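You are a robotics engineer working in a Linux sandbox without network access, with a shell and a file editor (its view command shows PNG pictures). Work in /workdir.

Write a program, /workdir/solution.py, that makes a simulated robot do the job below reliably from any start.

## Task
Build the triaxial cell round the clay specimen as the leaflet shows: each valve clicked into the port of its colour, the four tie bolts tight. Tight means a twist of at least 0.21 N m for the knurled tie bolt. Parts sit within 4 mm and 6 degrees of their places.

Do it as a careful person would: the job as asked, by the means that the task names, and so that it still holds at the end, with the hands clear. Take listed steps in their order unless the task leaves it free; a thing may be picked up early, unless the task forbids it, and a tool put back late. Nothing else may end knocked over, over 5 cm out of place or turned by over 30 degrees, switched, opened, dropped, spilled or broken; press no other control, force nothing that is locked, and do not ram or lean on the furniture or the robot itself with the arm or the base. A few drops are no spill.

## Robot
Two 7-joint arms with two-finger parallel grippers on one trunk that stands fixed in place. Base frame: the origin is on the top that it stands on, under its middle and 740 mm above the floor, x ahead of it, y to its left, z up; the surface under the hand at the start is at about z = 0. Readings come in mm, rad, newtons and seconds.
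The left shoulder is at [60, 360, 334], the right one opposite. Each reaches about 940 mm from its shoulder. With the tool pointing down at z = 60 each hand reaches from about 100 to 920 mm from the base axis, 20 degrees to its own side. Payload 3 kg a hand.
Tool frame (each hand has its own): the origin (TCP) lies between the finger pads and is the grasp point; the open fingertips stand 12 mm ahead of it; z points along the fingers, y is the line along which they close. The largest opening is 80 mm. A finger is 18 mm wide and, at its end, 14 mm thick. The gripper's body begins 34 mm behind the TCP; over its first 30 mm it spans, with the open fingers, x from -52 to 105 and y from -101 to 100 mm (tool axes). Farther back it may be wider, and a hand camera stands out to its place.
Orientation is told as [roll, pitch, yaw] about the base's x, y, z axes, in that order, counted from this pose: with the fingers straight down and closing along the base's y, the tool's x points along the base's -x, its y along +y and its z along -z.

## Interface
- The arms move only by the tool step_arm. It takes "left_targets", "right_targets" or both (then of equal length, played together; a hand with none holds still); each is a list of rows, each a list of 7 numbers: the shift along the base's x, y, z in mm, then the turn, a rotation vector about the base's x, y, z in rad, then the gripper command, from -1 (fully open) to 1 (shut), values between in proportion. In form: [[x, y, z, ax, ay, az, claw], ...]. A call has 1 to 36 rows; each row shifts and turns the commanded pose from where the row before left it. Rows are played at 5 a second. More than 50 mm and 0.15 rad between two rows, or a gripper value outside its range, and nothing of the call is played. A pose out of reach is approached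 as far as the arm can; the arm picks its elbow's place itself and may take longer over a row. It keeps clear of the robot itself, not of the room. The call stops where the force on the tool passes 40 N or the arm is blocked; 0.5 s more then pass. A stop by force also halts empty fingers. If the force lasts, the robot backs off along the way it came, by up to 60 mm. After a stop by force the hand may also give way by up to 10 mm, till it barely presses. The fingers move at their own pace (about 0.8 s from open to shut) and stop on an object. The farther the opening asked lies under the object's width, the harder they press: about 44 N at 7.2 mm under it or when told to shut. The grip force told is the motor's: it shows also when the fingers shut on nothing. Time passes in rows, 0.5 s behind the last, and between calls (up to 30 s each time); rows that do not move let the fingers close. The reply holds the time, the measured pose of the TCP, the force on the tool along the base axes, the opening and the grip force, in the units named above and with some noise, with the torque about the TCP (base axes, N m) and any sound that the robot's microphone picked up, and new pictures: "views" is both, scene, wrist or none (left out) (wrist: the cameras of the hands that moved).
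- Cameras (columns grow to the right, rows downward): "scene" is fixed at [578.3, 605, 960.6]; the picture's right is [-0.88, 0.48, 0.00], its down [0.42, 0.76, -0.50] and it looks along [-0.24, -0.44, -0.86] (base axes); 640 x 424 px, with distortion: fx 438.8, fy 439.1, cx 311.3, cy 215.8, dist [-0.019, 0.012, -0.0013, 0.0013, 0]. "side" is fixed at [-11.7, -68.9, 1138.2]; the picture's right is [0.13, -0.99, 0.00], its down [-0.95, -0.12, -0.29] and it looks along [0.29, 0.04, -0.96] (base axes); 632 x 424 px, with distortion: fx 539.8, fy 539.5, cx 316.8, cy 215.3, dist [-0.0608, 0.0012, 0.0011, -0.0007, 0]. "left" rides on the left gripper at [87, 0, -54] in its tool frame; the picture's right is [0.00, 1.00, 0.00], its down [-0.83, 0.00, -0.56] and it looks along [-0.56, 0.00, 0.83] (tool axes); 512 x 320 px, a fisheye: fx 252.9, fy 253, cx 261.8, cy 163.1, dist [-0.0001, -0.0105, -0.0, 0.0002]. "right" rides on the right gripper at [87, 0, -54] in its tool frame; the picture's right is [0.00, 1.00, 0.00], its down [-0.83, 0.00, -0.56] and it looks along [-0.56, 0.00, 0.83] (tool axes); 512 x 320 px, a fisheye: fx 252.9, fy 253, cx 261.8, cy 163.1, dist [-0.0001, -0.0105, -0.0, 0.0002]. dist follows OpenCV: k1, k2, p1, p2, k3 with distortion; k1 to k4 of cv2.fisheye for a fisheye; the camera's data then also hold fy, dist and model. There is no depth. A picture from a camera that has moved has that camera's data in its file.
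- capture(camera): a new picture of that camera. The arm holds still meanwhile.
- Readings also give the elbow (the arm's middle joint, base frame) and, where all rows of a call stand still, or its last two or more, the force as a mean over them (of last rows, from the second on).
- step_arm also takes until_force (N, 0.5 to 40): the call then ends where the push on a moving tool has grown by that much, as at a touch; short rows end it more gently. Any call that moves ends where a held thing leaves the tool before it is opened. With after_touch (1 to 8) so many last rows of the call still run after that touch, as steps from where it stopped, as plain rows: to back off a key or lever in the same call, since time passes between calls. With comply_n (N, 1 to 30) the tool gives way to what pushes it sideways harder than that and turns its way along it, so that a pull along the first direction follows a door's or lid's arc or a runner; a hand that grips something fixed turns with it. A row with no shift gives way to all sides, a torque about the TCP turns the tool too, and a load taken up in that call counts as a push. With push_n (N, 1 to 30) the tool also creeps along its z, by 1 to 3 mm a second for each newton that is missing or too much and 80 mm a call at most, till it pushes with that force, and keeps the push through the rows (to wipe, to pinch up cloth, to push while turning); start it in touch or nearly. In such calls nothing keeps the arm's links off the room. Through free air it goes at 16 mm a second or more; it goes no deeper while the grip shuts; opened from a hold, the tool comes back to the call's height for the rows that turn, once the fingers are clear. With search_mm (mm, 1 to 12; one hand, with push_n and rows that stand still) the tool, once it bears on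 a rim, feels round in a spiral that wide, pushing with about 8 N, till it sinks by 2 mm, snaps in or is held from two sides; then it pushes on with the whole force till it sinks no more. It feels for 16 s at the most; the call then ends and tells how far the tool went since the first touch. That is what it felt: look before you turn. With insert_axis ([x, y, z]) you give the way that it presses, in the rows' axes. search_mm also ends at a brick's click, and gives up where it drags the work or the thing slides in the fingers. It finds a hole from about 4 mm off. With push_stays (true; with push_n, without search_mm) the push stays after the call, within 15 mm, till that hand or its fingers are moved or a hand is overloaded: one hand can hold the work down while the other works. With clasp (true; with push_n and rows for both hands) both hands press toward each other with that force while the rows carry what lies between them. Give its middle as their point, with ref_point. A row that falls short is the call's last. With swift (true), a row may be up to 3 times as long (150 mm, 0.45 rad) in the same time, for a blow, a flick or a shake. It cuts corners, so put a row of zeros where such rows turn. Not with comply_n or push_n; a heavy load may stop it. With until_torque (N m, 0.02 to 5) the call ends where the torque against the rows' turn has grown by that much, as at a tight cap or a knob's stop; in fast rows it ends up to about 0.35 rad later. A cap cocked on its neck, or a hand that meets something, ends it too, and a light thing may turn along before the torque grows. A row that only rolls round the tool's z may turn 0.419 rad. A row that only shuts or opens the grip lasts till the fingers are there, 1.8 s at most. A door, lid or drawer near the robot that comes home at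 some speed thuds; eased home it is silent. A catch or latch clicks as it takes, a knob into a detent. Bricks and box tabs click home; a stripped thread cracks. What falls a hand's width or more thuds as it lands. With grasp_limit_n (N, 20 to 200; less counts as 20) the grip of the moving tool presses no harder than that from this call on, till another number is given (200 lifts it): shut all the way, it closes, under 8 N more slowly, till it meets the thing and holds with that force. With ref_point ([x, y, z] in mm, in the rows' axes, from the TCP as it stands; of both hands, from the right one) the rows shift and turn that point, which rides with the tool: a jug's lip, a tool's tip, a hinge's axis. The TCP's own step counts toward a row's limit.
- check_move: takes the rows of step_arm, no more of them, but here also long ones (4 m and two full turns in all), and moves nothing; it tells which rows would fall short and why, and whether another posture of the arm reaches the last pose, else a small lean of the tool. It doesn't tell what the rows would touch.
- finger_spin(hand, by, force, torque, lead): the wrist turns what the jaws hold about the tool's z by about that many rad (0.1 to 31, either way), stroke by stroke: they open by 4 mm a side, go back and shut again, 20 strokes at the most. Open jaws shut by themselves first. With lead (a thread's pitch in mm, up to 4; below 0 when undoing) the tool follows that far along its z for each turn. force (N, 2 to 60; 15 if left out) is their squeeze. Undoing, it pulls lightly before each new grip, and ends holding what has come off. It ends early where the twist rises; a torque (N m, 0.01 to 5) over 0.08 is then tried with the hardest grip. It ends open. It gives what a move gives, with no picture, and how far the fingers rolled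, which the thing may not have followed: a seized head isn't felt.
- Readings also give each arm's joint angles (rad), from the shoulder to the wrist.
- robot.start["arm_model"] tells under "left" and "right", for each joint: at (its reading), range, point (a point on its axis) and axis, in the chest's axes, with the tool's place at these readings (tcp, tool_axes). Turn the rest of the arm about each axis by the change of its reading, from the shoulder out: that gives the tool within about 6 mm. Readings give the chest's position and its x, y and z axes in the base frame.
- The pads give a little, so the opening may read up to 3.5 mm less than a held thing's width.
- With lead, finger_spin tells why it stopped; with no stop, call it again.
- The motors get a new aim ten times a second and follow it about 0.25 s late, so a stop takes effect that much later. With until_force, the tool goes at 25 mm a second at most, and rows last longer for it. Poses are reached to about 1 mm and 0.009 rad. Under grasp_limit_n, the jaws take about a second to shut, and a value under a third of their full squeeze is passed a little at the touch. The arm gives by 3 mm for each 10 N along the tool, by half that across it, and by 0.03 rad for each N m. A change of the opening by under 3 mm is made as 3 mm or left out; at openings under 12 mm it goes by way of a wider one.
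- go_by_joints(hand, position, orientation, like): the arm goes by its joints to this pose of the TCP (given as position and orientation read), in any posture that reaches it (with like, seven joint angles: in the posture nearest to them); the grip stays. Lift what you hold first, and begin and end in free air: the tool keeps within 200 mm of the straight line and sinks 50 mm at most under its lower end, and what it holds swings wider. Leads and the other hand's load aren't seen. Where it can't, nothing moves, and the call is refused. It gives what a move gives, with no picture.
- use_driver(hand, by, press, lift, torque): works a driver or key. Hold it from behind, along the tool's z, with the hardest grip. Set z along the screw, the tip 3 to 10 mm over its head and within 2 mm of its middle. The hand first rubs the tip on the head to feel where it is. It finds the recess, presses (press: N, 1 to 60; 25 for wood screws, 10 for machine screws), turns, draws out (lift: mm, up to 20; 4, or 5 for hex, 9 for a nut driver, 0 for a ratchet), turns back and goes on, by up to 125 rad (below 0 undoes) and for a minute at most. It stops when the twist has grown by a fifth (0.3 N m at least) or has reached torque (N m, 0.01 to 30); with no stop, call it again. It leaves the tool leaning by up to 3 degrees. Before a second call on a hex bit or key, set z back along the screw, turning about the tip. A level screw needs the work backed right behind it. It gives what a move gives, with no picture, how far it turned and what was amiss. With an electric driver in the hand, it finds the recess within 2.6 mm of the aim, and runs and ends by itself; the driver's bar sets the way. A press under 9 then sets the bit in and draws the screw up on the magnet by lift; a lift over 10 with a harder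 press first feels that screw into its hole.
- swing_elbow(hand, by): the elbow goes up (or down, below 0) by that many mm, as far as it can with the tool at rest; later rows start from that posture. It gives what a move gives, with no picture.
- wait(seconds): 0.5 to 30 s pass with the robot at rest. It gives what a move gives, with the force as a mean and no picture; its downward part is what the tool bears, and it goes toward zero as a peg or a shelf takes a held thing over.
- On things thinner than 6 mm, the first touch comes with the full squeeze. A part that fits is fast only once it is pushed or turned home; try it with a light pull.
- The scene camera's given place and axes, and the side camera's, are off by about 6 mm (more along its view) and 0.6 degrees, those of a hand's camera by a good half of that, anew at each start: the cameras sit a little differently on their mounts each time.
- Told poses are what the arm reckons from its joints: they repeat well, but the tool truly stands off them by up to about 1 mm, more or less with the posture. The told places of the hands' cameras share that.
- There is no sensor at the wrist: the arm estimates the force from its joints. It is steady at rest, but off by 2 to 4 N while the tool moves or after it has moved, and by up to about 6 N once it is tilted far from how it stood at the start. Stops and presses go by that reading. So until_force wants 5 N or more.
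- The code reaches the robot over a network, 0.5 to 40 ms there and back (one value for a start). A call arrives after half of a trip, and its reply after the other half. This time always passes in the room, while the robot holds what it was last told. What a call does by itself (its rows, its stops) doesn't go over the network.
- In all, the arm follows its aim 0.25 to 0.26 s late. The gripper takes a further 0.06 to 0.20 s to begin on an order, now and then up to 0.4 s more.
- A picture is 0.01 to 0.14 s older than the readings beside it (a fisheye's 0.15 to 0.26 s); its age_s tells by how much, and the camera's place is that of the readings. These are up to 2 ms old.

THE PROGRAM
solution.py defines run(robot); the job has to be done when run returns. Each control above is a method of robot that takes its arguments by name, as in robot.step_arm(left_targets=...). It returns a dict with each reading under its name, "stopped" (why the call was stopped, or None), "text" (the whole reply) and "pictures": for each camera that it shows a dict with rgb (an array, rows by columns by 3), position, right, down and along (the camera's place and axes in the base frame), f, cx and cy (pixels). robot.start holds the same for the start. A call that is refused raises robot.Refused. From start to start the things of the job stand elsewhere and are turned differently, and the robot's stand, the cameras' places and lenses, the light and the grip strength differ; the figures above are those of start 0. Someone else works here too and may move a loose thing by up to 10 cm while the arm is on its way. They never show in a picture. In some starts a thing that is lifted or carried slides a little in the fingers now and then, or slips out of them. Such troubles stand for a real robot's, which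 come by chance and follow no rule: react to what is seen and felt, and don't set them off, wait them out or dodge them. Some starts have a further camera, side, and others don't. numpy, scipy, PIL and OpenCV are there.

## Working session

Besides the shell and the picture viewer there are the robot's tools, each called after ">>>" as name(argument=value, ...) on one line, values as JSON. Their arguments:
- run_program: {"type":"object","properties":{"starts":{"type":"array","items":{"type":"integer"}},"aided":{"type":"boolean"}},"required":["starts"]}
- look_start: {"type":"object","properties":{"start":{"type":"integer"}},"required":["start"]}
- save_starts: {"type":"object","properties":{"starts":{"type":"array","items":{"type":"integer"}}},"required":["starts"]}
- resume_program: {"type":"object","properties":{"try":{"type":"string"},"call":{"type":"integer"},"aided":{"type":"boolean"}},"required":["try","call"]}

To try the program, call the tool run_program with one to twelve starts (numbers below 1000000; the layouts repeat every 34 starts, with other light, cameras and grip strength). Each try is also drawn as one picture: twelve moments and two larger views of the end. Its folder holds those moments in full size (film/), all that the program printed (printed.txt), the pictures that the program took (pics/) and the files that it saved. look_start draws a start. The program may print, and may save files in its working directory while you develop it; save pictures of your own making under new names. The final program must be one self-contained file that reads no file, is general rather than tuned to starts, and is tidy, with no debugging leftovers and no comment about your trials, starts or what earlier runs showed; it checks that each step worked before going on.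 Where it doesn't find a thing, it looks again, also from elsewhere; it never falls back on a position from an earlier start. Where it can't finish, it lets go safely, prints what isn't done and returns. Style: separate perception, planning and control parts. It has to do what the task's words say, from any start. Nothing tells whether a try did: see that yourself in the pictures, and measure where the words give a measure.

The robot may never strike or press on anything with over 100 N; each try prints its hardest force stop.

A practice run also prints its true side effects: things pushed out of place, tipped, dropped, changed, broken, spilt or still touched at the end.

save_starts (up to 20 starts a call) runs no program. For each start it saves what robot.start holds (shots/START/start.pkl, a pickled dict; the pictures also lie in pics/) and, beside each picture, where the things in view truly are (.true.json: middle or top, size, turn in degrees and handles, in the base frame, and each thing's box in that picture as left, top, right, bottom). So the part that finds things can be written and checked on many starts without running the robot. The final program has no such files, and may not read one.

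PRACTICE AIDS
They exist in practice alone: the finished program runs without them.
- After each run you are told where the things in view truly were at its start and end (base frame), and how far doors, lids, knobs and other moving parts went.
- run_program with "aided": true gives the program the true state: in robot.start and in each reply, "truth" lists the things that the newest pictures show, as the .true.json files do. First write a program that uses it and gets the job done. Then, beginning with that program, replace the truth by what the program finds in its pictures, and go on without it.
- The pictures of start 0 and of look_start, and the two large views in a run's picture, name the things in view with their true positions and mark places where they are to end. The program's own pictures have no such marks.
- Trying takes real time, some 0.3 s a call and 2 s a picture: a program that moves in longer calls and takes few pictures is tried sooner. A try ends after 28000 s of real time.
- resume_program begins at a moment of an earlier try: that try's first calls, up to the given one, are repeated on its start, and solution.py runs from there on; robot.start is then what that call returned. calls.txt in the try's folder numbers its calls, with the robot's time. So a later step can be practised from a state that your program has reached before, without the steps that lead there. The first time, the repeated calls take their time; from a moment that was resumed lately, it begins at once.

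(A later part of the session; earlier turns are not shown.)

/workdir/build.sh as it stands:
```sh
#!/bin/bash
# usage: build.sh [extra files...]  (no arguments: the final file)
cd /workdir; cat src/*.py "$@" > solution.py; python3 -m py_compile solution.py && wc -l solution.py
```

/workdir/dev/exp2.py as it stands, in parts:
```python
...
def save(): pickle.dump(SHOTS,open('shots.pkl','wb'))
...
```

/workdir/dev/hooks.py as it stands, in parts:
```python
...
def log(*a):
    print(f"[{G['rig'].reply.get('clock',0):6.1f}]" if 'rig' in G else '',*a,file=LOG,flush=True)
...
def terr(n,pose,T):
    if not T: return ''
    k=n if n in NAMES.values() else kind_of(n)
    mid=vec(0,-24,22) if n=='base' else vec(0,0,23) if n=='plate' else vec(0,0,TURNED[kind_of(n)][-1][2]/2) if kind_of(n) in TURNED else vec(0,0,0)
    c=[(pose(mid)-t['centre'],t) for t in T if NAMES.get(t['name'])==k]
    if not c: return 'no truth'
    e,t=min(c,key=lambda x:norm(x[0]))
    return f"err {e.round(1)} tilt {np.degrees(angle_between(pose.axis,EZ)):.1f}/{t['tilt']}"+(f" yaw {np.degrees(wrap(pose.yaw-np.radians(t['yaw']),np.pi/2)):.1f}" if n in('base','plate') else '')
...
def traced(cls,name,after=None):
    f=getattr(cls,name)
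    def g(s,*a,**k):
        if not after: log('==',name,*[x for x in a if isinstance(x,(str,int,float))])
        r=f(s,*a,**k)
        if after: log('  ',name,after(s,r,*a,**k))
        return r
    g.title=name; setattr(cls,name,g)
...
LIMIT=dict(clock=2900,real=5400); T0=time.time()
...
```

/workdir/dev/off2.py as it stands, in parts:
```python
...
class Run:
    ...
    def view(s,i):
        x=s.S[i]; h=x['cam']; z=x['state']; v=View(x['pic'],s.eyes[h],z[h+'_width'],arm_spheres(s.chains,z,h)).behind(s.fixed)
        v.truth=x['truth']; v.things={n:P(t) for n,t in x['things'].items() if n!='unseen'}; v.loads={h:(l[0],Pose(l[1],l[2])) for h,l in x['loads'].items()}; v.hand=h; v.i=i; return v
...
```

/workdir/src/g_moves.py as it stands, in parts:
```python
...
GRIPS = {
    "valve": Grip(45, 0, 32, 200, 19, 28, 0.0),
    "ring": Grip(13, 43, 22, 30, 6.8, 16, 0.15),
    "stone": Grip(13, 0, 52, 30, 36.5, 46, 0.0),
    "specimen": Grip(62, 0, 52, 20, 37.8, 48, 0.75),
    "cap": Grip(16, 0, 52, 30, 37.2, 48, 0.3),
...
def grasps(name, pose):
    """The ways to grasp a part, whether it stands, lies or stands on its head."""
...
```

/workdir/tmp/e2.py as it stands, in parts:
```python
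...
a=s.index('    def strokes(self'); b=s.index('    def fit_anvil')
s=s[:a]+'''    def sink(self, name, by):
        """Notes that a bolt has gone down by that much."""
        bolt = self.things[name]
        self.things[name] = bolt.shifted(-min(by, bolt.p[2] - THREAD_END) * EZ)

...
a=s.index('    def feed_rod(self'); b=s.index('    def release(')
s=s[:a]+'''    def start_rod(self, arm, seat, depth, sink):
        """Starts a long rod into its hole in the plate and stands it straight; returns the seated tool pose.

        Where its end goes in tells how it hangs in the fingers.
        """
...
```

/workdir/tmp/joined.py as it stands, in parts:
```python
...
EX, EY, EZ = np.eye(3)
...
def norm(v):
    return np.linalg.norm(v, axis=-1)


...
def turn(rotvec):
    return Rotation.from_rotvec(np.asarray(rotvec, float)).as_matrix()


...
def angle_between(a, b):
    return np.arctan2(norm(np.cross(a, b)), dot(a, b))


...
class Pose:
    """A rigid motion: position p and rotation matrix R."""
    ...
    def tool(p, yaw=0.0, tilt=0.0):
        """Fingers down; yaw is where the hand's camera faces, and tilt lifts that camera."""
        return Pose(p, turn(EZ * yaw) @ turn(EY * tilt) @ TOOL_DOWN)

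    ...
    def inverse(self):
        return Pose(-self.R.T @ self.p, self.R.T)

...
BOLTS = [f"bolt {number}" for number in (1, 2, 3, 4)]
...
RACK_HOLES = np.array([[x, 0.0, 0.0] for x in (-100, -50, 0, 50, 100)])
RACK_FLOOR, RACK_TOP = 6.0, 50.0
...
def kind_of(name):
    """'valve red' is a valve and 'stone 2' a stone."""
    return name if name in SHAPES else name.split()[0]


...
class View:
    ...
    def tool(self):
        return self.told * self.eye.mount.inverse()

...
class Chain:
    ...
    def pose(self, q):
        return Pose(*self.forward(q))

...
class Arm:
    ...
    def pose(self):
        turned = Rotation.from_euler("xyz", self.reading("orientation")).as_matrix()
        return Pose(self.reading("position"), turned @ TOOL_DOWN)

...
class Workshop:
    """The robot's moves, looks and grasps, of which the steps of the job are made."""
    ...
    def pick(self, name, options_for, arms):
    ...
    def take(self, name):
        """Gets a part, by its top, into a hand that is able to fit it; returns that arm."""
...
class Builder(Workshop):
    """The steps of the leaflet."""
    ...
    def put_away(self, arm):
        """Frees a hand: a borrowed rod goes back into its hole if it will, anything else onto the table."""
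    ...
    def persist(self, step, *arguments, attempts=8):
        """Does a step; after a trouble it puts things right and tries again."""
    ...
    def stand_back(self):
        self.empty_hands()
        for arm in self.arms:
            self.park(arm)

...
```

```bash
cd /workdir && for s in 155 140 59 41 44 33; do echo "=== $s"; grep -vE "step_arm|   lower|around|calibrate|find " runs/065_start$s/log.txt | tail -22 | cut -c1-210; done
```

```text
=== 155
  File "solution.py", line 3094, in run
    try: _run(robot)
         ~~~~^^^^^^^
  File "solution.py", line 3237, in _sg
    j.persist(borrow,n,sw,attempts=3); j.persist(back,n,attempts=3)
    ~~~~~~~~~^^^^^^^^^^^^^^^^^^^^^^^^
  File "solution.py", line 3178, in _persist2
    try: return _persist(j,step,*a,**k)
                ~~~~~~~~^^^^^^^^^^^^^^^
  File "solution.py", line 3017, in persist
    return step(*arguments)
  File "solution.py", line 3232, in borrow
    j.pick(n,tilted,j.arms); a=holder(); G['true']=a.held.p.round(1)
    ~~~~~~^^^^^^^^^^^^^^^^^
  File "solution.py", line 2377, in pick
    arm, plan = self.reach_for(name, options_for, arms)
                ~~~~~~~~~~~~~~^^^^^^^^^^^^^^^^^^^^^^^^^
  File "solution.py", line 2367, in reach_for
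    raise Trouble(f"no hand has room at the {name}")
<run_path>.Trouble: no hand has room at the piston

[ 370.4] real 487 cpu 132
=== 140
  File "solution.py", line 3094, in run
    try: _run(robot)
         ~~~~^^^^^^^
  File "solution.py", line 3237, in _sg
    j.persist(borrow,n,sw,attempts=3); j.persist(back,n,attempts=3)
    ~~~~~~~~~^^^^^^^^^^^^^^^^^^^^^^^^
  File "solution.py", line 3178, in _persist2
    try: return _persist(j,step,*a,**k)
                ~~~~~~~~^^^^^^^^^^^^^^^
  File "solution.py", line 3017, in persist
    return step(*arguments)
  File "solution.py", line 3232, in borrow
    j.pick(n,tilted,j.arms); a=holder(); G['true']=a.held.p.round(1)
    ~~~~~~^^^^^^^^^^^^^^^^^
  File "solution.py", line 2377, in pick
    arm, plan = self.reach_for(name, options_for, arms)
                ~~~~~~~~~~~~~~^^^^^^^^^^^^^^^^^^^^^^^^^
  File "solution.py", line 2367, in reach_for
    raise Trouble(f"no hand has room at the {name}")
<run_path>.Trouble: no hand has room at the piston

[ 328.2] real 425 cpu 94
=== 59
  File "solution.py", line 3094, in run
    try: _run(robot)
         ~~~~^^^^^^^
  File "solution.py", line 3237, in _sg
    j.persist(borrow,n,sw,attempts=3); j.persist(back,n,attempts=3)
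    ~~~~~~~~~^^^^^^^^^^^^^^^^^^^^^^^^
  File "solution.py", line 3178, in _persist2
    try: return _persist(j,step,*a,**k)
                ~~~~~~~~^^^^^^^^^^^^^^^
  File "solution.py", line 3017, in persist
    return step(*arguments)
  File "solution.py", line 3232, in borrow
    j.pick(n,tilted,j.arms); a=holder(); G['true']=a.held.p.round(1)
    ~~~~~~^^^^^^^^^^^^^^^^^
  File "solution.py", line 2377, in pick
    arm, plan = self.reach_for(name, options_for, arms)
                ~~~~~~~~~~~~~~^^^^^^^^^^^^^^^^^^^^^^^^^
  File "solution.py", line 2367, in reach_for
    raise Trouble(f"no hand has room at the {name}")
<run_path>.Trouble: no hand has room at the piston

[ 303.1] real 418 cpu 96
=== 41
  File "solution.py", line 3094, in run
    try: _run(robot)
         ~~~~^^^^^^^
  File "solution.py", line 3237, in _sg
    j.persist(borrow,n,sw,attempts=3); j.persist(back,n,attempts=3)
    ~~~~~~~~~^^^^^^^^^^^^^^^^^^^^^^^^
  File "solution.py", line 3178, in _persist2
    try: return _persist(j,step,*a,**k)
                ~~~~~~~~^^^^^^^^^^^^^^^
  File "solution.py", line 3017, in persist
    return step(*arguments)
  File "solution.py", line 3232, in borrow
    j.pick(n,tilted,j.arms); a=holder(); G['true']=a.held.p.round(1)
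    ~~~~~~^^^^^^^^^^^^^^^^^
  File "solution.py", line 2377, in pick
    arm, plan = self.reach_for(name, options_for, arms)
                ~~~~~~~~~~~~~~^^^^^^^^^^^^^^^^^^^^^^^^^
  File "solution.py", line 2367, in reach_for
    raise Trouble(f"no hand has room at the {name}")
<run_path>.Trouble: no hand has room at the piston

[ 359.8] real 458 cpu 97
=== 44
  File "solution.py", line 3094, in run
    try: _run(robot)
         ~~~~^^^^^^^
  File "solution.py", line 3237, in _sg
    j.persist(borrow,n,sw,attempts=3); j.persist(back,n,attempts=3)
    ~~~~~~~~~^^^^^^^^^^^^^^^^^^^^^^^^
  File "solution.py", line 3178, in _persist2
    try: return _persist(j,step,*a,**k)
                ~~~~~~~~^^^^^^^^^^^^^^^
  File "solution.py", line 3017, in persist
    return step(*arguments)
  File "solution.py", line 3232, in borrow
    j.pick(n,tilted,j.arms); a=holder(); G['true']=a.held.p.round(1)
    ~~~~~~^^^^^^^^^^^^^^^^^
  File "solution.py", line 2377, in pick
    arm, plan = self.reach_for(name, options_for, arms)
                ~~~~~~~~~~~~~~^^^^^^^^^^^^^^^^^^^^^^^^^
  File "solution.py", line 2367, in reach_for
    raise Trouble(f"no hand has room at the {name}")
<run_path>.Trouble: no hand has room at the piston

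[ 314.1] real 406 cpu 101
=== 33
  File "solution.py", line 3094, in run
    try: _run(robot)
         ~~~~^^^^^^^
  File "solution.py", line 3237, in _sg
    j.persist(borrow,n,sw,attempts=3); j.persist(back,n,attempts=3)
    ~~~~~~~~~^^^^^^^^^^^^^^^^^^^^^^^^
  File "solution.py", line 3178, in _persist2
    try: return _persist(j,step,*a,**k)
                ~~~~~~~~^^^^^^^^^^^^^^^
  File "solution.py", line 3017, in persist
    return step(*arguments)
  File "solution.py", line 3232, in borrow
    j.pick(n,tilted,j.arms); a=holder(); G['true']=a.held.p.round(1)
    ~~~~~~^^^^^^^^^^^^^^^^^
  File "solution.py", line 2377, in pick
    arm, plan = self.reach_for(name, options_for, arms)
                ~~~~~~~~~~~~~~^^^^^^^^^^^^^^^^^^^^^^^^^
  File "solution.py", line 2367, in reach_for
    raise Trouble(f"no hand has room at the {name}")
<run_path>.Trouble: no hand has room at the piston

[ 314.9] real 430 cpu 95
```

```bash
cd /workdir && for s in 155 140 59 41 44 33; do echo "=== $s"; grep -E "^\[" runs/065_start$s/log.txt | grep -E "swing|sight|put_away|dab|gauge|>>|held" | grep -v "no hand has room at the piston" | cut -c1-200; done
cd dev; python3 - <<'E'
from off2 import *
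from PIL import Image
W=Image.new('RGB',(512*3,320*2))
for k,s in enumerate((155,140,59,41,44,33)):
    r=Run(f'065_start{s}'); x=next(x for x in r.S if x['tag']=='sight_rod'); W.paste(Image.fromarray(x['pic']['rgb']),(512*(k%3),320*(k//3)))
W.save('/workdir/tmp/hang.png')
E
```

```text
=== 155
[ 211.5] == put_away
[ 211.5] == sight_rod
[ 221.9]    swing bolt 1 #29 q0.91 n89 was [  0.   0. 184.] now [-10.1   0.  183.7] true [ -9.7   0.  183.9] err [-0.1 -0.2 -0.6] tilt 3.0/3
[ 231.3]    held bolt 1 #30 q0.89 n116 moved [-0.06 -0.29 -0.1   0.08 -0.    0.  ] err [-0.  -0.9 -0.4] tilt 0.2/0 before err [-0.2 -0.8 -0.5] tilt 0.1/0
[ 235.6]    held bolt 1 #31 q0.83 n116 moved [-0.02  0.04 -0.05 -0.01 -0.   -0.  ] err [-0.4 -1.3 -0.7] tilt 0.1/0 before err [-0.4 -1.3 -0.8] tilt 0.2/0
=== 140
[ 244.1] == put_away
[ 244.1] == sight_rod
[ 251.0]    swing bolt 1 #29 q0.88 n91 was [  0.   0. 184.] now [-10.1  -0.  183.8] true [ -9.3   0.  183.7] err [ 66.4 265.2 209.1] tilt 2.5/0
[ 258.9]    held bolt 1 #30 q0.79 n118 moved [-0.03 -0.58 -0.05  0.11  0.    0.01] err [100.1  -4.9  84.5] tilt 0.1/0 before err [99.9 -4.6 84.5] tilt 0.0/0
[ 262.4]    held bolt 1 #31 q0.84 n118 moved [-0.03 -0.25 -0.04  0.07 -0.    0.  ] err [100.4  -5.   57.6] tilt 0.3/0 before err [100.4  -4.9  57.6] tilt 0.2/0
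=== 59
[ 217.2] == put_away
[ 217.2] == sight_rod
[ 226.1]    swing bolt 1 #29 q0.92 n95 was [  0.   0. 184.] now [-10.3   0.  183.6] true [ -9.9  -0.  183.3] err [-107.6  500.2  209.8] tilt 3.6/0
[ 237.3]    held bolt 1 #30 q0.78 n115 moved [-0.05 -0.14 -0.05  0.04  0.    0.  ] err [97.2 21.1 84.9] tilt 0.1/0 before err [97.2 21.1 84.9] tilt 0.2/0
[ 242.4]    held bolt 1 #31 q0.78 n115 moved [-0.08  0.24 -0.09 -0.07  0.   -0.  ] err [98.  20.7 57.1] tilt 0.3/0 before err [98.  20.6 57. ] tilt 0.4/0
=== 41
[ 212.2] == put_away
[ 212.2] == sight_rod
[ 222.0]    swing bolt 1 #29 q0.92 n95 was [  0.   0. 184.] now [-10.2   0.  183.7] true [-10.3  -0.  184.5] err [ 49.6 308.2 209.7] tilt 3.1/0
[ 231.3]    held bolt 1 #30 q0.90 n115 moved [-0.02  0.74  0.01 -0.16 -0.   -0.01] err [ 48.5 -12.3  84.7] tilt 0.1/0 before err [ 48.6 -12.8  84.7] tilt 0.1/0
[ 233.3]    held bolt 1 #31 q0.90 n115 moved [-0.02 -0.    0.01  0.   -0.    0.  ] err [ 48.6 -12.4  57.6] tilt 0.1/0 before err [ 48.6 -12.4  57.6] tilt 0.1/0
=== 44
[ 211.6] == put_away
[ 211.6] == sight_rod
[ 222.9]    swing bolt 1 #29 q0.82 n89 was [  0.   0. 184.] now [-12.2  -0.  183.6] true [-10.3   0.  184. ] err [ 0.9 -0.5  0.1] tilt 3.8/4
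[ 232.3]    held bolt 1 #30 q0.80 n116 moved [-0.    0.98  0.03 -0.2   0.   -0.01] err [0.1 0.2 0.8] tilt 0.3/0 before err [ 0.4 -0.3  0.9] tilt 0.1/0
[ 234.4]    held bolt 1 #31 q0.74 n117 moved [ 0.01  0.16  0.05 -0.04 -0.   -0.  ] err [-0.3  1.   0.8] tilt 0.2/0 before err [-0.3  0.9  0.9] tilt 0.2/0
=== 33
[ 213.9] == put_away
[ 213.9] == sight_rod
[ 225.3]    swing bolt 1 #29 q0.86 n95 was [  0.   0. 184.] now [-12.8   0.  183.7] true [-10.7   0.  183.9] err [ 0.3  0.5 -0.7] tilt 3.4/3
[ 237.0]    held bolt 1 #30 q0.83 n117 moved [-0.   -0.93 -0.02  0.2  -0.    0.02] err [-0.4 -1.1  0. ] tilt 0.4/1 before err [ 0.1 -1.5  0. ] tilt 0.2/1
[ 239.1]    held bolt 1 #31 q0.88 n117 moved [-0.02 -0.06 -0.01  0.02  0.    0.  ] err [ 0.4 -0.8 -0.4] tilt 0.2/0 before err [ 0.4 -0.8 -0.4] tilt 0.2/0
```

View /workdir/tmp/hang.png

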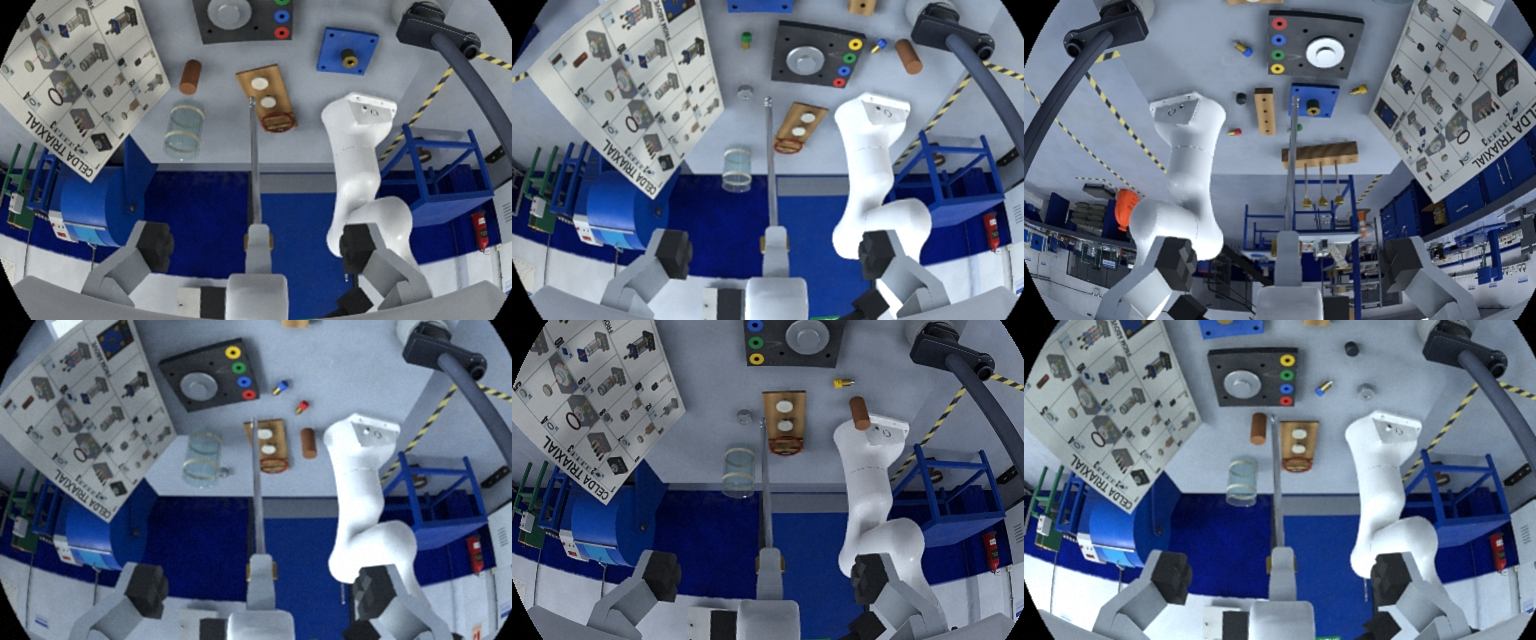

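```bash
cd /workdir && for s in 155 140 59 41 44 33; do echo "=== $s"; awk '/#31 q/{f=1} f' runs/065_start$s/log.txt | grep -E "^\[" | head -9 | cut -c1-130; done; grep -n "" tmp/x3.py | sed -n 1,40p | cut -c1-90
```

```text
=== 155
[ 235.6]    held bolt 1 #31 q0.83 n116 moved [-0.02  0.04 -0.05 -0.01 -0.   -0.  ] err [-0.4 -1.3 -0.7] tilt 0.1/0 before err [-0.
[ 239.6]     step_arm {'until_force': 7} L p=[362.1, -275.6, 233.8] F=[1.2, -0.4, 2.7] Tz=0.03 w=27.5 g=38.1 @ 12 (left hand): tou
[ 245.2]     step_arm {'until_force': 6.0} L p=[362.5, -286.4, 223.6] F=[1.0, 0.3, -0.2] Tz=0.0 w=27.5 g=38.3 
[ 247.6]     step_arm {'until_force': 8} L p=[363.3, -286.1, 190.8] F=[0.6, 2.0, 0.6] Tz=0.09 w=27.5 g=38.4 
[ 250.2] >> Trouble: no hand has room at the piston.
[ 284.6]    measure rod_in_rack piston #32 q0.54 n174 moved [-0.1  0.6  0. ] err [-0.3  0.7 -0.5] tilt 0.6/0
[ 284.6]    around piston #32 q0.70 n143 moved [ 0.  -0.2  0. ] err [-94.3 142.1 -36. ] tilt 90.0/0
[ 284.6]    find piston [ 218.68 -196.43   28.  ] err [-94.3 142.1 -36. ] tilt 90.0/0
[ 337.4]    find piston None None
=== 140
[ 262.4]    held bolt 1 #31 q0.84 n118 moved [-0.03 -0.25 -0.04  0.07 -0.    0.  ] err [100.4  -5.   57.6] tilt 0.3/0 before err [
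[ 266.3]     step_arm {'until_force': 7} L p=[335.7, -199.9, 233.9] F=[1.3, 0.8, 1.8] Tz=0.21 w=28.0 g=38.3 @ 12 (left hand): touc
[ 271.9]     step_arm {'until_force': 6.0} L p=[337.8, -212.3, 224.4] F=[0.9, 1.7, -0.5] Tz=0.13 w=28.0 g=38.1 
[ 274.3]     step_arm {'until_force': 8} L p=[337.7, -212.0, 190.1] F=[2.4, 0.1, -0.3] Tz=0.32 w=28.0 g=38.4 
[ 277.0] >> Trouble: no hand has room at the piston.
[ 300.6]    measure rod_in_rack piston #32 q0.62 n174 moved [0.3 0.7 0. ] err [ 0.4  0.5 -0.5] tilt 0.5/0
[ 300.6] >> Trouble: no hand has room at the piston.
[ 328.2]    measure rod_in_rack piston #35 q0.64 n174 moved [0.8 1.4 0. ] err [ 0.6  0.7 -0.5] tilt 1.0/0
[ 328.2] >> Trouble: no hand has room at the piston.
=== 59
[ 242.4]    held bolt 1 #31 q0.78 n115 moved [-0.08  0.24 -0.09 -0.07  0.   -0.  ] err [98.  20.7 57.1] tilt 0.3/0 before err [98.
[ 246.3]     step_arm {'until_force': 7} R p=[509.5, -530.1, 233.7] F=[-1.2, 0.1, 2.0] Tz=0.15 w=27.3 g=36.3 @ 12 (right hand): to
[ 252.1]     step_arm {'until_force': 6.0} R p=[512.8, -540.3, 224.9] F=[-0.4, 0.9, 1.0] Tz=0.13 w=27.3 g=36.4 
[ 254.4]     step_arm {'until_force': 8} R p=[512.6, -539.6, 189.6] F=[0.2, -0.1, 1.2] Tz=0.2 w=27.3 g=36.3 
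[ 257.1] >> Trouble: no hand has room at the piston.
[ 281.1]    measure rod_in_rack piston #32 q0.63 n169 moved [-0.7  0.1  0. ] err [ 0.1 -0.7 -0.5] tilt 0.2/0
[ 281.1] >> Trouble: no hand has room at the piston.
[ 303.1]    measure rod_in_rack piston #35 q0.61 n169 moved [-0.5 -0.2  0. ] err [ 0.1 -0.8 -0.5] tilt 0.5/0
[ 303.1] >> Trouble: no hand has room at the piston.
=== 41
[ 233.3]    held bolt 1 #31 q0.90 n115 moved [-0.02 -0.    0.01  0.   -0.    0.  ] err [ 48.6 -12.4  57.6] tilt 0.1/0 before err [
[ 237.5]     step_arm {'until_force': 7} L p=[354.9, -263.0, 234.6] F=[0.6, -2.5, 1.6] Tz=-0.2 w=27.0 g=29.5 @ 13 (left hand): tou
[ 243.1]     step_arm {'until_force': 6.0} L p=[351.8, -273.8, 225.6] F=[0.9, -1.3, 0.0] Tz=-0.03 w=27.0 g=28.8 
[ 245.4]     step_arm {'until_force': 8} L p=[351.8, -273.6, 190.7] F=[-0.8, -0.6, -0.2] Tz=0.06 w=27.0 g=29.4 
[ 248.1] >> Trouble: no hand has room at the piston.
[ 257.5]    refused go_by_joints was refused: it found no way there; nothing moved
[ 259.6]    refused go_by_joints was refused: it found no way there; nothing moved
[ 259.6]    refused go_by_joints was refused: it found no way there; nothing moved
[ 259.6]    refused go_by_joints was refused: it found no way there; nothing moved
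=== 44
[ 234.4]    held bolt 1 #31 q0.74 n117 moved [ 0.01  0.16  0.05 -0.04 -0.   -0.  ] err [-0.3  1.   0.8] tilt 0.2/0 before err [-0.
[ 238.5]     step_arm {'until_force': 7} L p=[332.8, -319.3, 234.7] F=[1.4, -2.0, 1.6] Tz=0.04 w=27.1 g=37.1 @ 13 (left hand): tou
[ 244.4]     step_arm {'until_force': 6.0} L p=[336.5, -329.6, 225.0] F=[0.9, -2.2, -0.7] Tz=0.16 w=27.1 g=36.3 
[ 246.7]     step_arm {'until_force': 8} L p=[336.2, -329.6, 190.5] F=[0.0, -1.0, 0.1] Tz=0.11 w=26.9 g=37.3 
[ 249.4] >> Trouble: no hand has room at the piston.
[ 282.6]    measure rod_in_rack piston #32 q0.68 n158 moved [-0.3 -0.6  0. ] err [-0.3  0.8 -0.5] tilt 0.0/0
[ 282.6] >> Trouble: no hand has room at the piston.
[ 314.1]    measure rod_in_rack piston #35 q0.66 n158 moved [0.  0.2 0. ] err [-0.3  1.1 -0.5] tilt 0.6/0
[ 314.1] >> Trouble: no hand has room at the piston.
=== 33
[ 239.1]    held bolt 1 #31 q0.88 n117 moved [-0.02 -0.06 -0.01  0.02  0.    0.  ] err [ 0.4 -0.8 -0.4] tilt 0.2/0 before err [ 0.
[ 243.0]     step_arm {'until_force': 7} L p=[280.1, -217.4, 234.1] F=[0.4, -0.1, 1.6] Tz=0.04 w=27.3 g=37.7 @ 12 (left hand): tou
[ 248.1]     step_arm {'until_force': 6.0} L p=[277.5, -227.5, 234.3] F=[-0.1, 0.2, 0.9] Tz=-0.01 w=27.3 g=38.1 @ 7 (left hand): t
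[ 251.7]     step_arm {'until_force': 6.0} L p=[275.9, -227.8, 225.7] F=[1.0, -0.5, -1.2] Tz=0.12 w=27.3 g=38.1 
[ 254.0]     step_arm {'until_force': 8} L p=[275.9, -227.6, 190.5] F=[0.7, -0.2, -0.1] Tz=0.14 w=27.3 g=38.6 
[ 256.9] >> Trouble: no hand has room at the piston.
[ 285.3]    measure rod_in_rack piston #32 q0.65 n148 moved [-0.5 -0.3  0. ] err [ 1.  -0.5 -0.5] tilt 0.3/0
[ 285.3] >> Trouble: no hand has room at the piston.
[ 314.9]    measure rod_in_rack piston #35 q0.71 n146 moved [0.1 0.5 0. ] err [ 1.6 -0.5 -0.5] tilt 0.4/0
1:traced(Workshop,'calibrate',lambda s,f,arm:f"{arm.hand} q{f.quality:.2f} {f.pose.p} {np.
2:traced(Workshop,'reach_for',lambda s,r,n,f,a: f"{n} {f.__name__} {r[1].hand} cost {r[1].
3:traced(Workshop,'laying_plan',lambda s,p,a: f"{p.hand} cost {p.cost:.1f} at {p.option.wa
4:for n in('fit_valve','set_aside','stack','hand_over','insert_bolt','run_down','draw_tigh
5:traced(Builder,'draw_tight',lambda s,r,*a,**k:f'angle {r:.2f} z {s.things[a[0]].p[2]:.1f
6:traced(Builder,'lower',lambda s,r,arm,tool,*a,**k:f'short {r:.1f} end off {(arm.pose(arm
7:traced(Builder,'dab',lambda s,r,*a,**k:f'in at {r}')
8:traced(Arm,'starts_thread',lambda s,r,*a:f'{r} {state(s)}')
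9:traced(Arm,'wind',lambda a,r,*x:f'{r[0]:.2f} {r[1]} '+str([(t['centre'][2],t['yaw']) for
10:traced(Builder,'press',lambda s,r,arm,tool,*a:f'{r} {state(arm)} short {arm.pose.p[2]-t
11:traced(Builder,'inspect',lambda s,r,n,view,*a:f'{n} ok')
12:traced(Builder,'gauge',lambda s,r,arm,*a:f'{r:.1f} held {arm.held.p}')
13:traced(Builder,'rake_out'); traced(Builder,'put_away')
14:traced(Builder,'raking_cost',lambda s,r,n,rod,a:f'{rod} {a.hand} {r:.1f}')
15:traced(Builder,'shove',lambda s,r,n,*a:f'{n} now {s.things[n].p}')
16:def _rk(robot):
17:    j=Builder(robot); j.persist(j.get_bearings)
18:    c={n:min(j.cost_of(n,j.things[n],w,j.arms,LAST_RODS if n=='anvil' else ()) for w in
19:    log(c); n=max(c,key=c.get); first=[1]; real=Builder.is_cornered
20:    def forced(s,name):
21:        r=real(s,name); log('cornered',name,r)
22:        return r or bool(first and first.pop())
23:    Builder.is_cornered=forced
24:    if n=='anvil':
25:        def step():
26:            for a in j.arms:
27:                if a.load and a.load!=n: j.put_away(a)
28:            j.rake_out(n); j.able=j.arms; j.set_aside(j.take(n))
29:        j.persist(step,attempts=3)
30:    else: j.persist(j.fit_valve,n,attempts=4)
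31:    j.stand_back(); log('>> done')
32:_run=_rk
33:LIMIT['clock']=800
```

```bash
cd /workdir && head -12 tmp/x3.py > tmp/x5.py && cat >> tmp/x5.py <<'E'
traced(Builder,'put_away'); traced(Builder,'sight_rod')
_ms=measure_swing
def measure_swing(view,name,tool,held):
    r=_ms(view,name,tool,held); log('   swing',name,f'#{view.index} q{r.quality:.2f} n{r.seen} was',held.p.round(1),'now',r.pose.p.round(1),'applied',G.get('true'),terr(name,tool*r.pose,view.truth)); return r
_lg=Workshop.let_go
def _lg2(s,arm):
    n=arm.load; z=arm.pose.p[2]; t=angle_between(arm.pose.axis,-EZ); r=_lg(s,arm); log('   let_go',n,f'tcp z {z:.0f} tilt {t:.2f} at',r.p.round(),s.rig.sounds[-2:]); return r
Workshop.let_go=_lg2
def _sg(robot):
    j=Builder(robot); j.persist(j.get_bearings)
    holes=j.things['bolt rack'](RACK_HOLES+RACK_FLOOR*EZ); home={n:holes[norm(holes-j.things[n].p).argmin()] for n in(*BOLTS,'piston')}
    near=min(BOLTS,key=lambda n:norm(home[n]-home['piston']))
    def borrow(n,sw):
        if any(a.load for a in j.arms): return
        j.able=j.arms
        def tilted(name,pose): return [o._replace(way=[t*Pose(R=turn(EY*sw)) for t in o.way]) for o in grasps(name,pose) if o.cost<1e-6 or not sw]
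        j.pick(n,tilted,j.arms); a=next(a for a in j.arms if a.load); G['true']=a.held.p.round(1)
        if sw: a.held=Pose.tool(GRIPS[kind_of(n)].height*EZ).inverse()
    def back(n):
        j.able=j.arms; j.borrowed[n]=home[n]; j.put_away(j.take(n)); G['true']=None
    def lay(n):
        j.persist(borrow,n,0.0,attempts=3); G['true']=None; j.persist(j.empty_hands,attempts=2)
    lay(near)
    try:
        j.persist(borrow,'piston',-0.06,attempts=1); j.persist(back,'piston',attempts=3)
    except Trouble: j.lost.clear()
    try: lay('piston'); j.persist(back,'piston',attempts=3)
    except Trouble: j.lost.clear()
    j.persist(back,near,attempts=3)
    j.stand_back(); log('>> done')
_run=_sg
LIMIT['clock']=1100
E
./build.sh dev/hooks.py tmp/x5.py
```

```text
3263 solution.py
```

>>> run_program(starts=[155,140,59,41,33], aided=true)

```text
start 155: the program ran to its end; ended at 1026 s after 597 calls; force stops 0; side effects: none; picture: runs/066_start155/film.png
truly, at the start (base frame, mm): cell base middle [331.0, 32.0, 22.0], turned -88.0 degrees; porous stone middle [283.0, 294.0, 20.0], turned -73.0 degrees; porous stone middle [304.0, 227.0, 20.0], turned -73.0 degrees; clay specimen middle [454.0, 183.0, 38.0], turned -12.0 degrees; specimen top cap middle [417.0, -106.0, 11.0], turned -92.0 degrees; seal ring middle [255.0, 385.0, 20.0], turned -73.0 degrees; clear chamber middle [501.0, 339.0, 70.0], turned -84.0 degrees; top plate middle [119.0, 133.0, 23.0], turned -1.0 degrees; loading piston middle [313.0, -281.0, 64.0], turned -95.0 degrees; piston anvil middle [404.0, -177.0, 11.0], turned -165.0 degrees; red valve middle [185.0, -324.0, 9.0], turned -129.0 degrees; blue valve middle [165.0, -160.0, 9.0], turned -89.0 degrees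; green valve middle [239.0, -420.0, 9.0], turned -91.0 degrees; yellow valve middle [295.0, -189.0, 9.0], turned 111.0 degrees; knurled tie bolt middle [363.0, -285.0, 102.0], turned -95.0 degrees; knurled tie bolt middle [412.0, -289.0, 102.0], turned -95.0 degrees
truly, at the end (base frame, mm): cell base middle [331.0, 32.0, 22.0], turned -88.0 degrees; porous stone middle [283.0, 294.0, 20.0], turned -73.0 degrees; porous stone middle [304.0, 227.0, 20.0], turned -73.0 degrees; clay specimen middle [454.0, 183.0, 38.0], turned -12.0 degrees; specimen top cap middle [417.0, -106.0, 11.0], turned -92.0 degrees; seal ring middle [255.0, 385.0, 20.0], turned -73.0 degrees; clear chamber middle [501.0, 339.0, 70.0], turned -84.0 degrees; top plate middle [119.0, 133.0, 23.0], turned -1.0 degrees; loading piston middle [184.0, -24.0, 6.0], turned -120.0 degrees; piston anvil middle [404.0, -177.0, 11.0], turned -165.0 degrees; red valve middle [185.0, -324.0, 9.0], turned -129.0 degrees; blue valve middle [165.0, -160.0, 9.0], turned -89.0 degrees; green valve middle [239.0, -420.0, 9.0], turned -91.0 degrees; yellow valve middle [295.0, -189.0, 9.0], turned 111.0 degrees; knurled tie bolt middle [364.0, -283.0, 102.0], turned 135.0 degrees; knurled tie bolt middle [412.0, -289.0, 102.0], turned -95.0 degrees

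start 140: the program ran to its end; ended at 842 s after 470 calls; force stops 0; side effects: wj piston on the floor; wj bolt0 is still touched; picture: runs/066_start140/film.png
truly, at the start (base frame, mm): cell base middle [214.0, 153.0, 22.0], turned -97.0 degrees; porous stone middle [230.0, 423.0, 20.0], turned -106.0 degrees; porous stone middle [210.0, 356.0, 20.0], turned -106.0 degrees; clay specimen middle [23.0, 105.0, 38.0], turned -13.0 degrees; specimen top cap middle [372.0, 269.0, 11.0], turned 173.0 degrees; seal ring middle [256.0, 514.0, 20.0], turned -106.0 degrees; clear chamber middle [424.0, 564.0, 70.0], turned 128.0 degrees; top plate middle [326.0, -15.0, 23.0], turned -92.0 degrees; loading piston middle [139.0, -201.0, 64.0], turned -93.0 degrees; piston anvil middle [59.0, -137.0, 11.0], turned -133.0 degrees; red valve middle [206.0, -289.0, 9.0], turned -84.0 degrees; blue valve middle [84.0, 115.0, 9.0], turned 137.0 degrees; green valve middle [359.0, 119.0, 9.0], turned 7.0 degrees; yellow valve middle [271.0, -122.0, 9.0], turned 144.0 degrees; knurled tie bolt middle [189.0, -203.0, 102.0], turned -93.0 degrees; knurled tie bolt middle [239.0, -205.0, 102.0], turned -93.0 degrees
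truly, at the end (base frame, mm): cell base middle [214.0, 153.0, 22.0], turned -97.0 degrees; porous stone middle [230.0, 423.0, 20.0], turned -106.0 degrees; porous stone middle [210.0, 356.0, 20.0], turned -106.0 degrees; clay specimen middle [23.0, 105.0, 38.0], turned -13.0 degrees; specimen top cap middle [372.0, 269.0, 11.0], turned 173.0 degrees; seal ring middle [256.0, 514.0, 20.0], turned -106.0 degrees; clear chamber middle [424.0, 564.0, 70.0], turned 128.0 degrees; top plate middle [326.0, -15.0, 23.0], turned -92.0 degrees; piston anvil middle [59.0, -137.0, 11.0], turned -133.0 degrees; red valve middle [206.0, -289.0, 9.0], turned -84.0 degrees; blue valve middle [84.0, 115.0, 9.0], turned 137.0 degrees; green valve middle [359.0, 119.0, 9.0], turned 7.0 degrees; yellow valve middle [271.0, -122.0, 9.0], turned 144.0 degrees; knurled tie bolt middle [332.0, -60.0, 325.0], turned 74.0 degrees; knurled tie bolt middle [239.0, -205.0, 102.0], turned -93.0 degrees; knurled tie bolt middle [289.0, -208.0, 102.0], turned -93.0 degrees

start 59: the program ran to its end; ended at 771 s after 491 calls; force stops 0; side effects: wj piston on the floor; wj bolt0 is still touched; picture: runs/066_start59/film.png
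truly, at the start (base frame, mm): cell base middle [351.0, -133.0, 22.0], turned -93.0 degrees; porous stone middle [245.0, 65.0, 20.0], turned -91.0 degrees; porous stone middle [244.0, -5.0, 20.0], turned -91.0 degrees; clay specimen middle [65.0, 78.0, 38.0], turned -36.0 degrees; specimen top cap middle [351.0, 226.0, 11.0], turned -104.0 degrees; seal ring middle [247.0, 160.0, 20.0], turned -91.0 degrees; clear chamber middle [427.0, 82.0, 70.0], turned -2.0 degrees; top plate middle [365.0, -303.0, 23.0], turned 87.0 degrees; loading piston middle [315.0, -584.0, 64.0], turned -77.0 degrees; piston anvil middle [186.0, -295.0, 11.0], turned -5.0 degrees; red valve middle [141.0, -448.0, 9.0], turned -85.0 degrees; blue valve middle [208.0, -137.0, 9.0], turned 65.0 degrees; green valve middle [323.0, -431.0, 9.0], turned -71.0 degrees; yellow valve middle [473.0, -261.0, 9.0], turned -69.0 degrees; knurled tie bolt middle [364.0, -573.0, 102.0], turned -77.0 degrees; knurled tie bolt middle [413.0, -561.0, 102.0], turned -77.0 degrees
truly, at the end (base frame, mm): cell base middle [351.0, -133.0, 22.0], turned -93.0 degrees; porous stone middle [245.0, 65.0, 20.0], turned -91.0 degrees; porous stone middle [244.0, -5.0, 20.0], turned -91.0 degrees; clay specimen middle [65.0, 78.0, 38.0], turned -36.0 degrees; specimen top cap middle [351.0, 226.0, 11.0], turned -104.0 degrees; seal ring middle [247.0, 160.0, 20.0], turned -91.0 degrees; clear chamber middle [427.0, 82.0, 70.0], turned -2.0 degrees; top plate middle [365.0, -303.0, 23.0], turned 87.0 degrees; piston anvil middle [186.0, -295.0, 11.0], turned -5.0 degrees; red valve middle [141.0, -448.0, 9.0], turned -85.0 degrees; blue valve middle [208.0, -137.0, 9.0], turned 65.0 degrees; green valve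 middle [323.0, -431.0, 9.0], turned -71.0 degrees; yellow valve middle [473.0, -261.0, 9.0], turned -69.0 degrees; knurled tie bolt middle [348.0, 59.0, 327.0], turned 125.0 degrees; knurled tie bolt middle [413.0, -561.0, 102.0], turned -77.0 degrees; knurled tie bolt middle [462.0, -550.0, 102.0], turned -77.0 degrees

start 41: the program ran to its end; ended at 669 s after 396 calls; force stops 0; side effects: none; picture: runs/066_start41/film.png
truly, at the start (base frame, mm): cell base middle [408.0, 158.0, 22.0], turned -77.0 degrees; porous stone middle [282.0, 405.0, 20.0], turned -81.0 degrees; porous stone middle [294.0, 335.0, 20.0], turned -81.0 degrees; clay specimen middle [179.0, 351.0, 38.0], turned 8.0 degrees; specimen top cap middle [431.0, 555.0, 11.0], turned 160.0 degrees; seal ring middle [267.0, 498.0, 20.0], turned -81.0 degrees; clear chamber middle [455.0, 367.0, 70.0], turned -156.0 degrees; top plate middle [410.0, -50.0, 23.0], turned -99.0 degrees; loading piston middle [207.0, -235.0, 64.0], turned -105.0 degrees; piston anvil middle [418.0, -164.0, 11.0], turned 86.0 degrees; red valve middle [210.0, 253.0, 9.0], turned 139.0 degrees; blue valve middle [264.0, 193.0, 9.0], turned 130.0 degrees; green valve middle [481.0, -278.0, 9.0], turned -117.0 degrees; yellow valve middle [531.0, -101.0, 9.0], turned -61.0 degrees; knurled tie bolt middle [256.0, -248.0, 102.0], turned -105.0 degrees; knurled tie bolt middle [304.0, -260.0, 102.0], turned -105.0 degrees
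truly, at the end (base frame, mm): cell base middle [408.0, 158.0, 22.0], turned -77.0 degrees; porous stone middle [282.0, 405.0, 20.0], turned -81.0 degrees; porous stone middle [294.0, 335.0, 20.0], turned -81.0 degrees; clay specimen middle [179.0, 351.0, 38.0], turned 8.0 degrees; specimen top cap middle [431.0, 555.0, 11.0], turned 160.0 degrees; seal ring middle [267.0, 498.0, 20.0], turned -81.0 degrees; clear chamber middle [455.0, 367.0, 70.0], turned -156.0 degrees; top plate middle [410.0, -50.0, 23.0], turned -99.0 degrees; loading piston middle [310.0, -775.0, -730.0], turned 34.0 degrees; piston anvil middle [418.0, -164.0, 11.0], turned 86.0 degrees; red valve middle [210.0, 253.0, 9.0], turned 139.0 degrees; blue valve middle [264.0, 193.0, 9.0], turned 130.0 degrees; green valve middle [481.0, -278.0, 9.0], turned -117.0 degrees; yellow valve middle [531.0, -101.0, 9.0], turned -61.0 degrees; knurled tie bolt middle [254.0, -249.0, 102.0], turned -60.0 degrees; knurled tie bolt middle [304.0, -260.0, 102.0], turned -105.0 degrees

start 33: the program ran to its end; ended at 973 s after 516 calls; force stops 0; side effects: none; picture: runs/066_start33/film.png
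truly, at the start (base frame, mm): cell base middle [364.0, 168.0, 22.0], turned -91.0 degrees; porous stone middle [260.0, 419.0, 20.0], turned -89.0 degrees; porous stone middle [261.0, 349.0, 20.0], turned -89.0 degrees; clay specimen middle [364.0, 305.0, 38.0], turned 38.0 degrees; specimen top cap middle [116.0, 200.0, 11.0], turned 61.0 degrees; seal ring middle [259.0, 514.0, 20.0], turned -89.0 degrees; clear chamber middle [432.0, 521.0, 70.0], turned 55.0 degrees; top plate middle [395.0, -2.0, 23.0], turned 2.0 degrees; loading piston middle [176.0, -248.0, 64.0], turned -79.0 degrees; piston anvil middle [171.0, 87.0, 11.0], turned 85.0 degrees; red valve middle [337.0, -122.0, 9.0], turned -63.0 degrees; blue valve middle [211.0, 193.0, 9.0], turned 158.0 degrees; green valve middle [495.0, -157.0, 9.0], turned -37.0 degrees; yellow valve middle [140.0, -116.0, 9.0], turned -65.0 degrees; knurled tie bolt middle [225.0, -238.0, 102.0], turned -79.0 degrees; knurled tie bolt middle [274.0, -228.0, 102.0], turned -79.0 degrees
truly, at the end (base frame, mm): cell base middle [364.0, 168.0, 22.0], turned -91.0 degrees; porous stone middle [260.0, 419.0, 20.0], turned -89.0 degrees; porous stone middle [261.0, 349.0, 20.0], turned -89.0 degrees; clay specimen middle [364.0, 305.0, 38.0], turned 38.0 degrees; specimen top cap middle [116.0, 200.0, 11.0], turned 61.0 degrees; seal ring middle [259.0, 514.0, 20.0], turned -89.0 degrees; clear chamber middle [432.0, 521.0, 70.0], turned 55.0 degrees; top plate middle [395.0, -2.0, 23.0], turned 2.0 degrees; loading piston middle [177.0, -57.0, 18.0], turned 81.0 degrees; piston anvil middle [171.0, 87.0, 11.0], turned 85.0 degrees; red valve middle [337.0, -122.0, 9.0], turned -63.0 degrees; blue valve middle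 [211.0, 193.0, 9.0], turned 158.0 degrees; green valve middle [676.0, -146.0, 9.0], turned -156.0 degrees; yellow valve middle [140.0, -116.0, 9.0], turned -65.0 degrees; knurled tie bolt middle [225.0, -238.0, 102.0], turned -75.0 degrees; knurled tie bolt middle [274.0, -228.0, 102.0], turned -79.0 degrees
```

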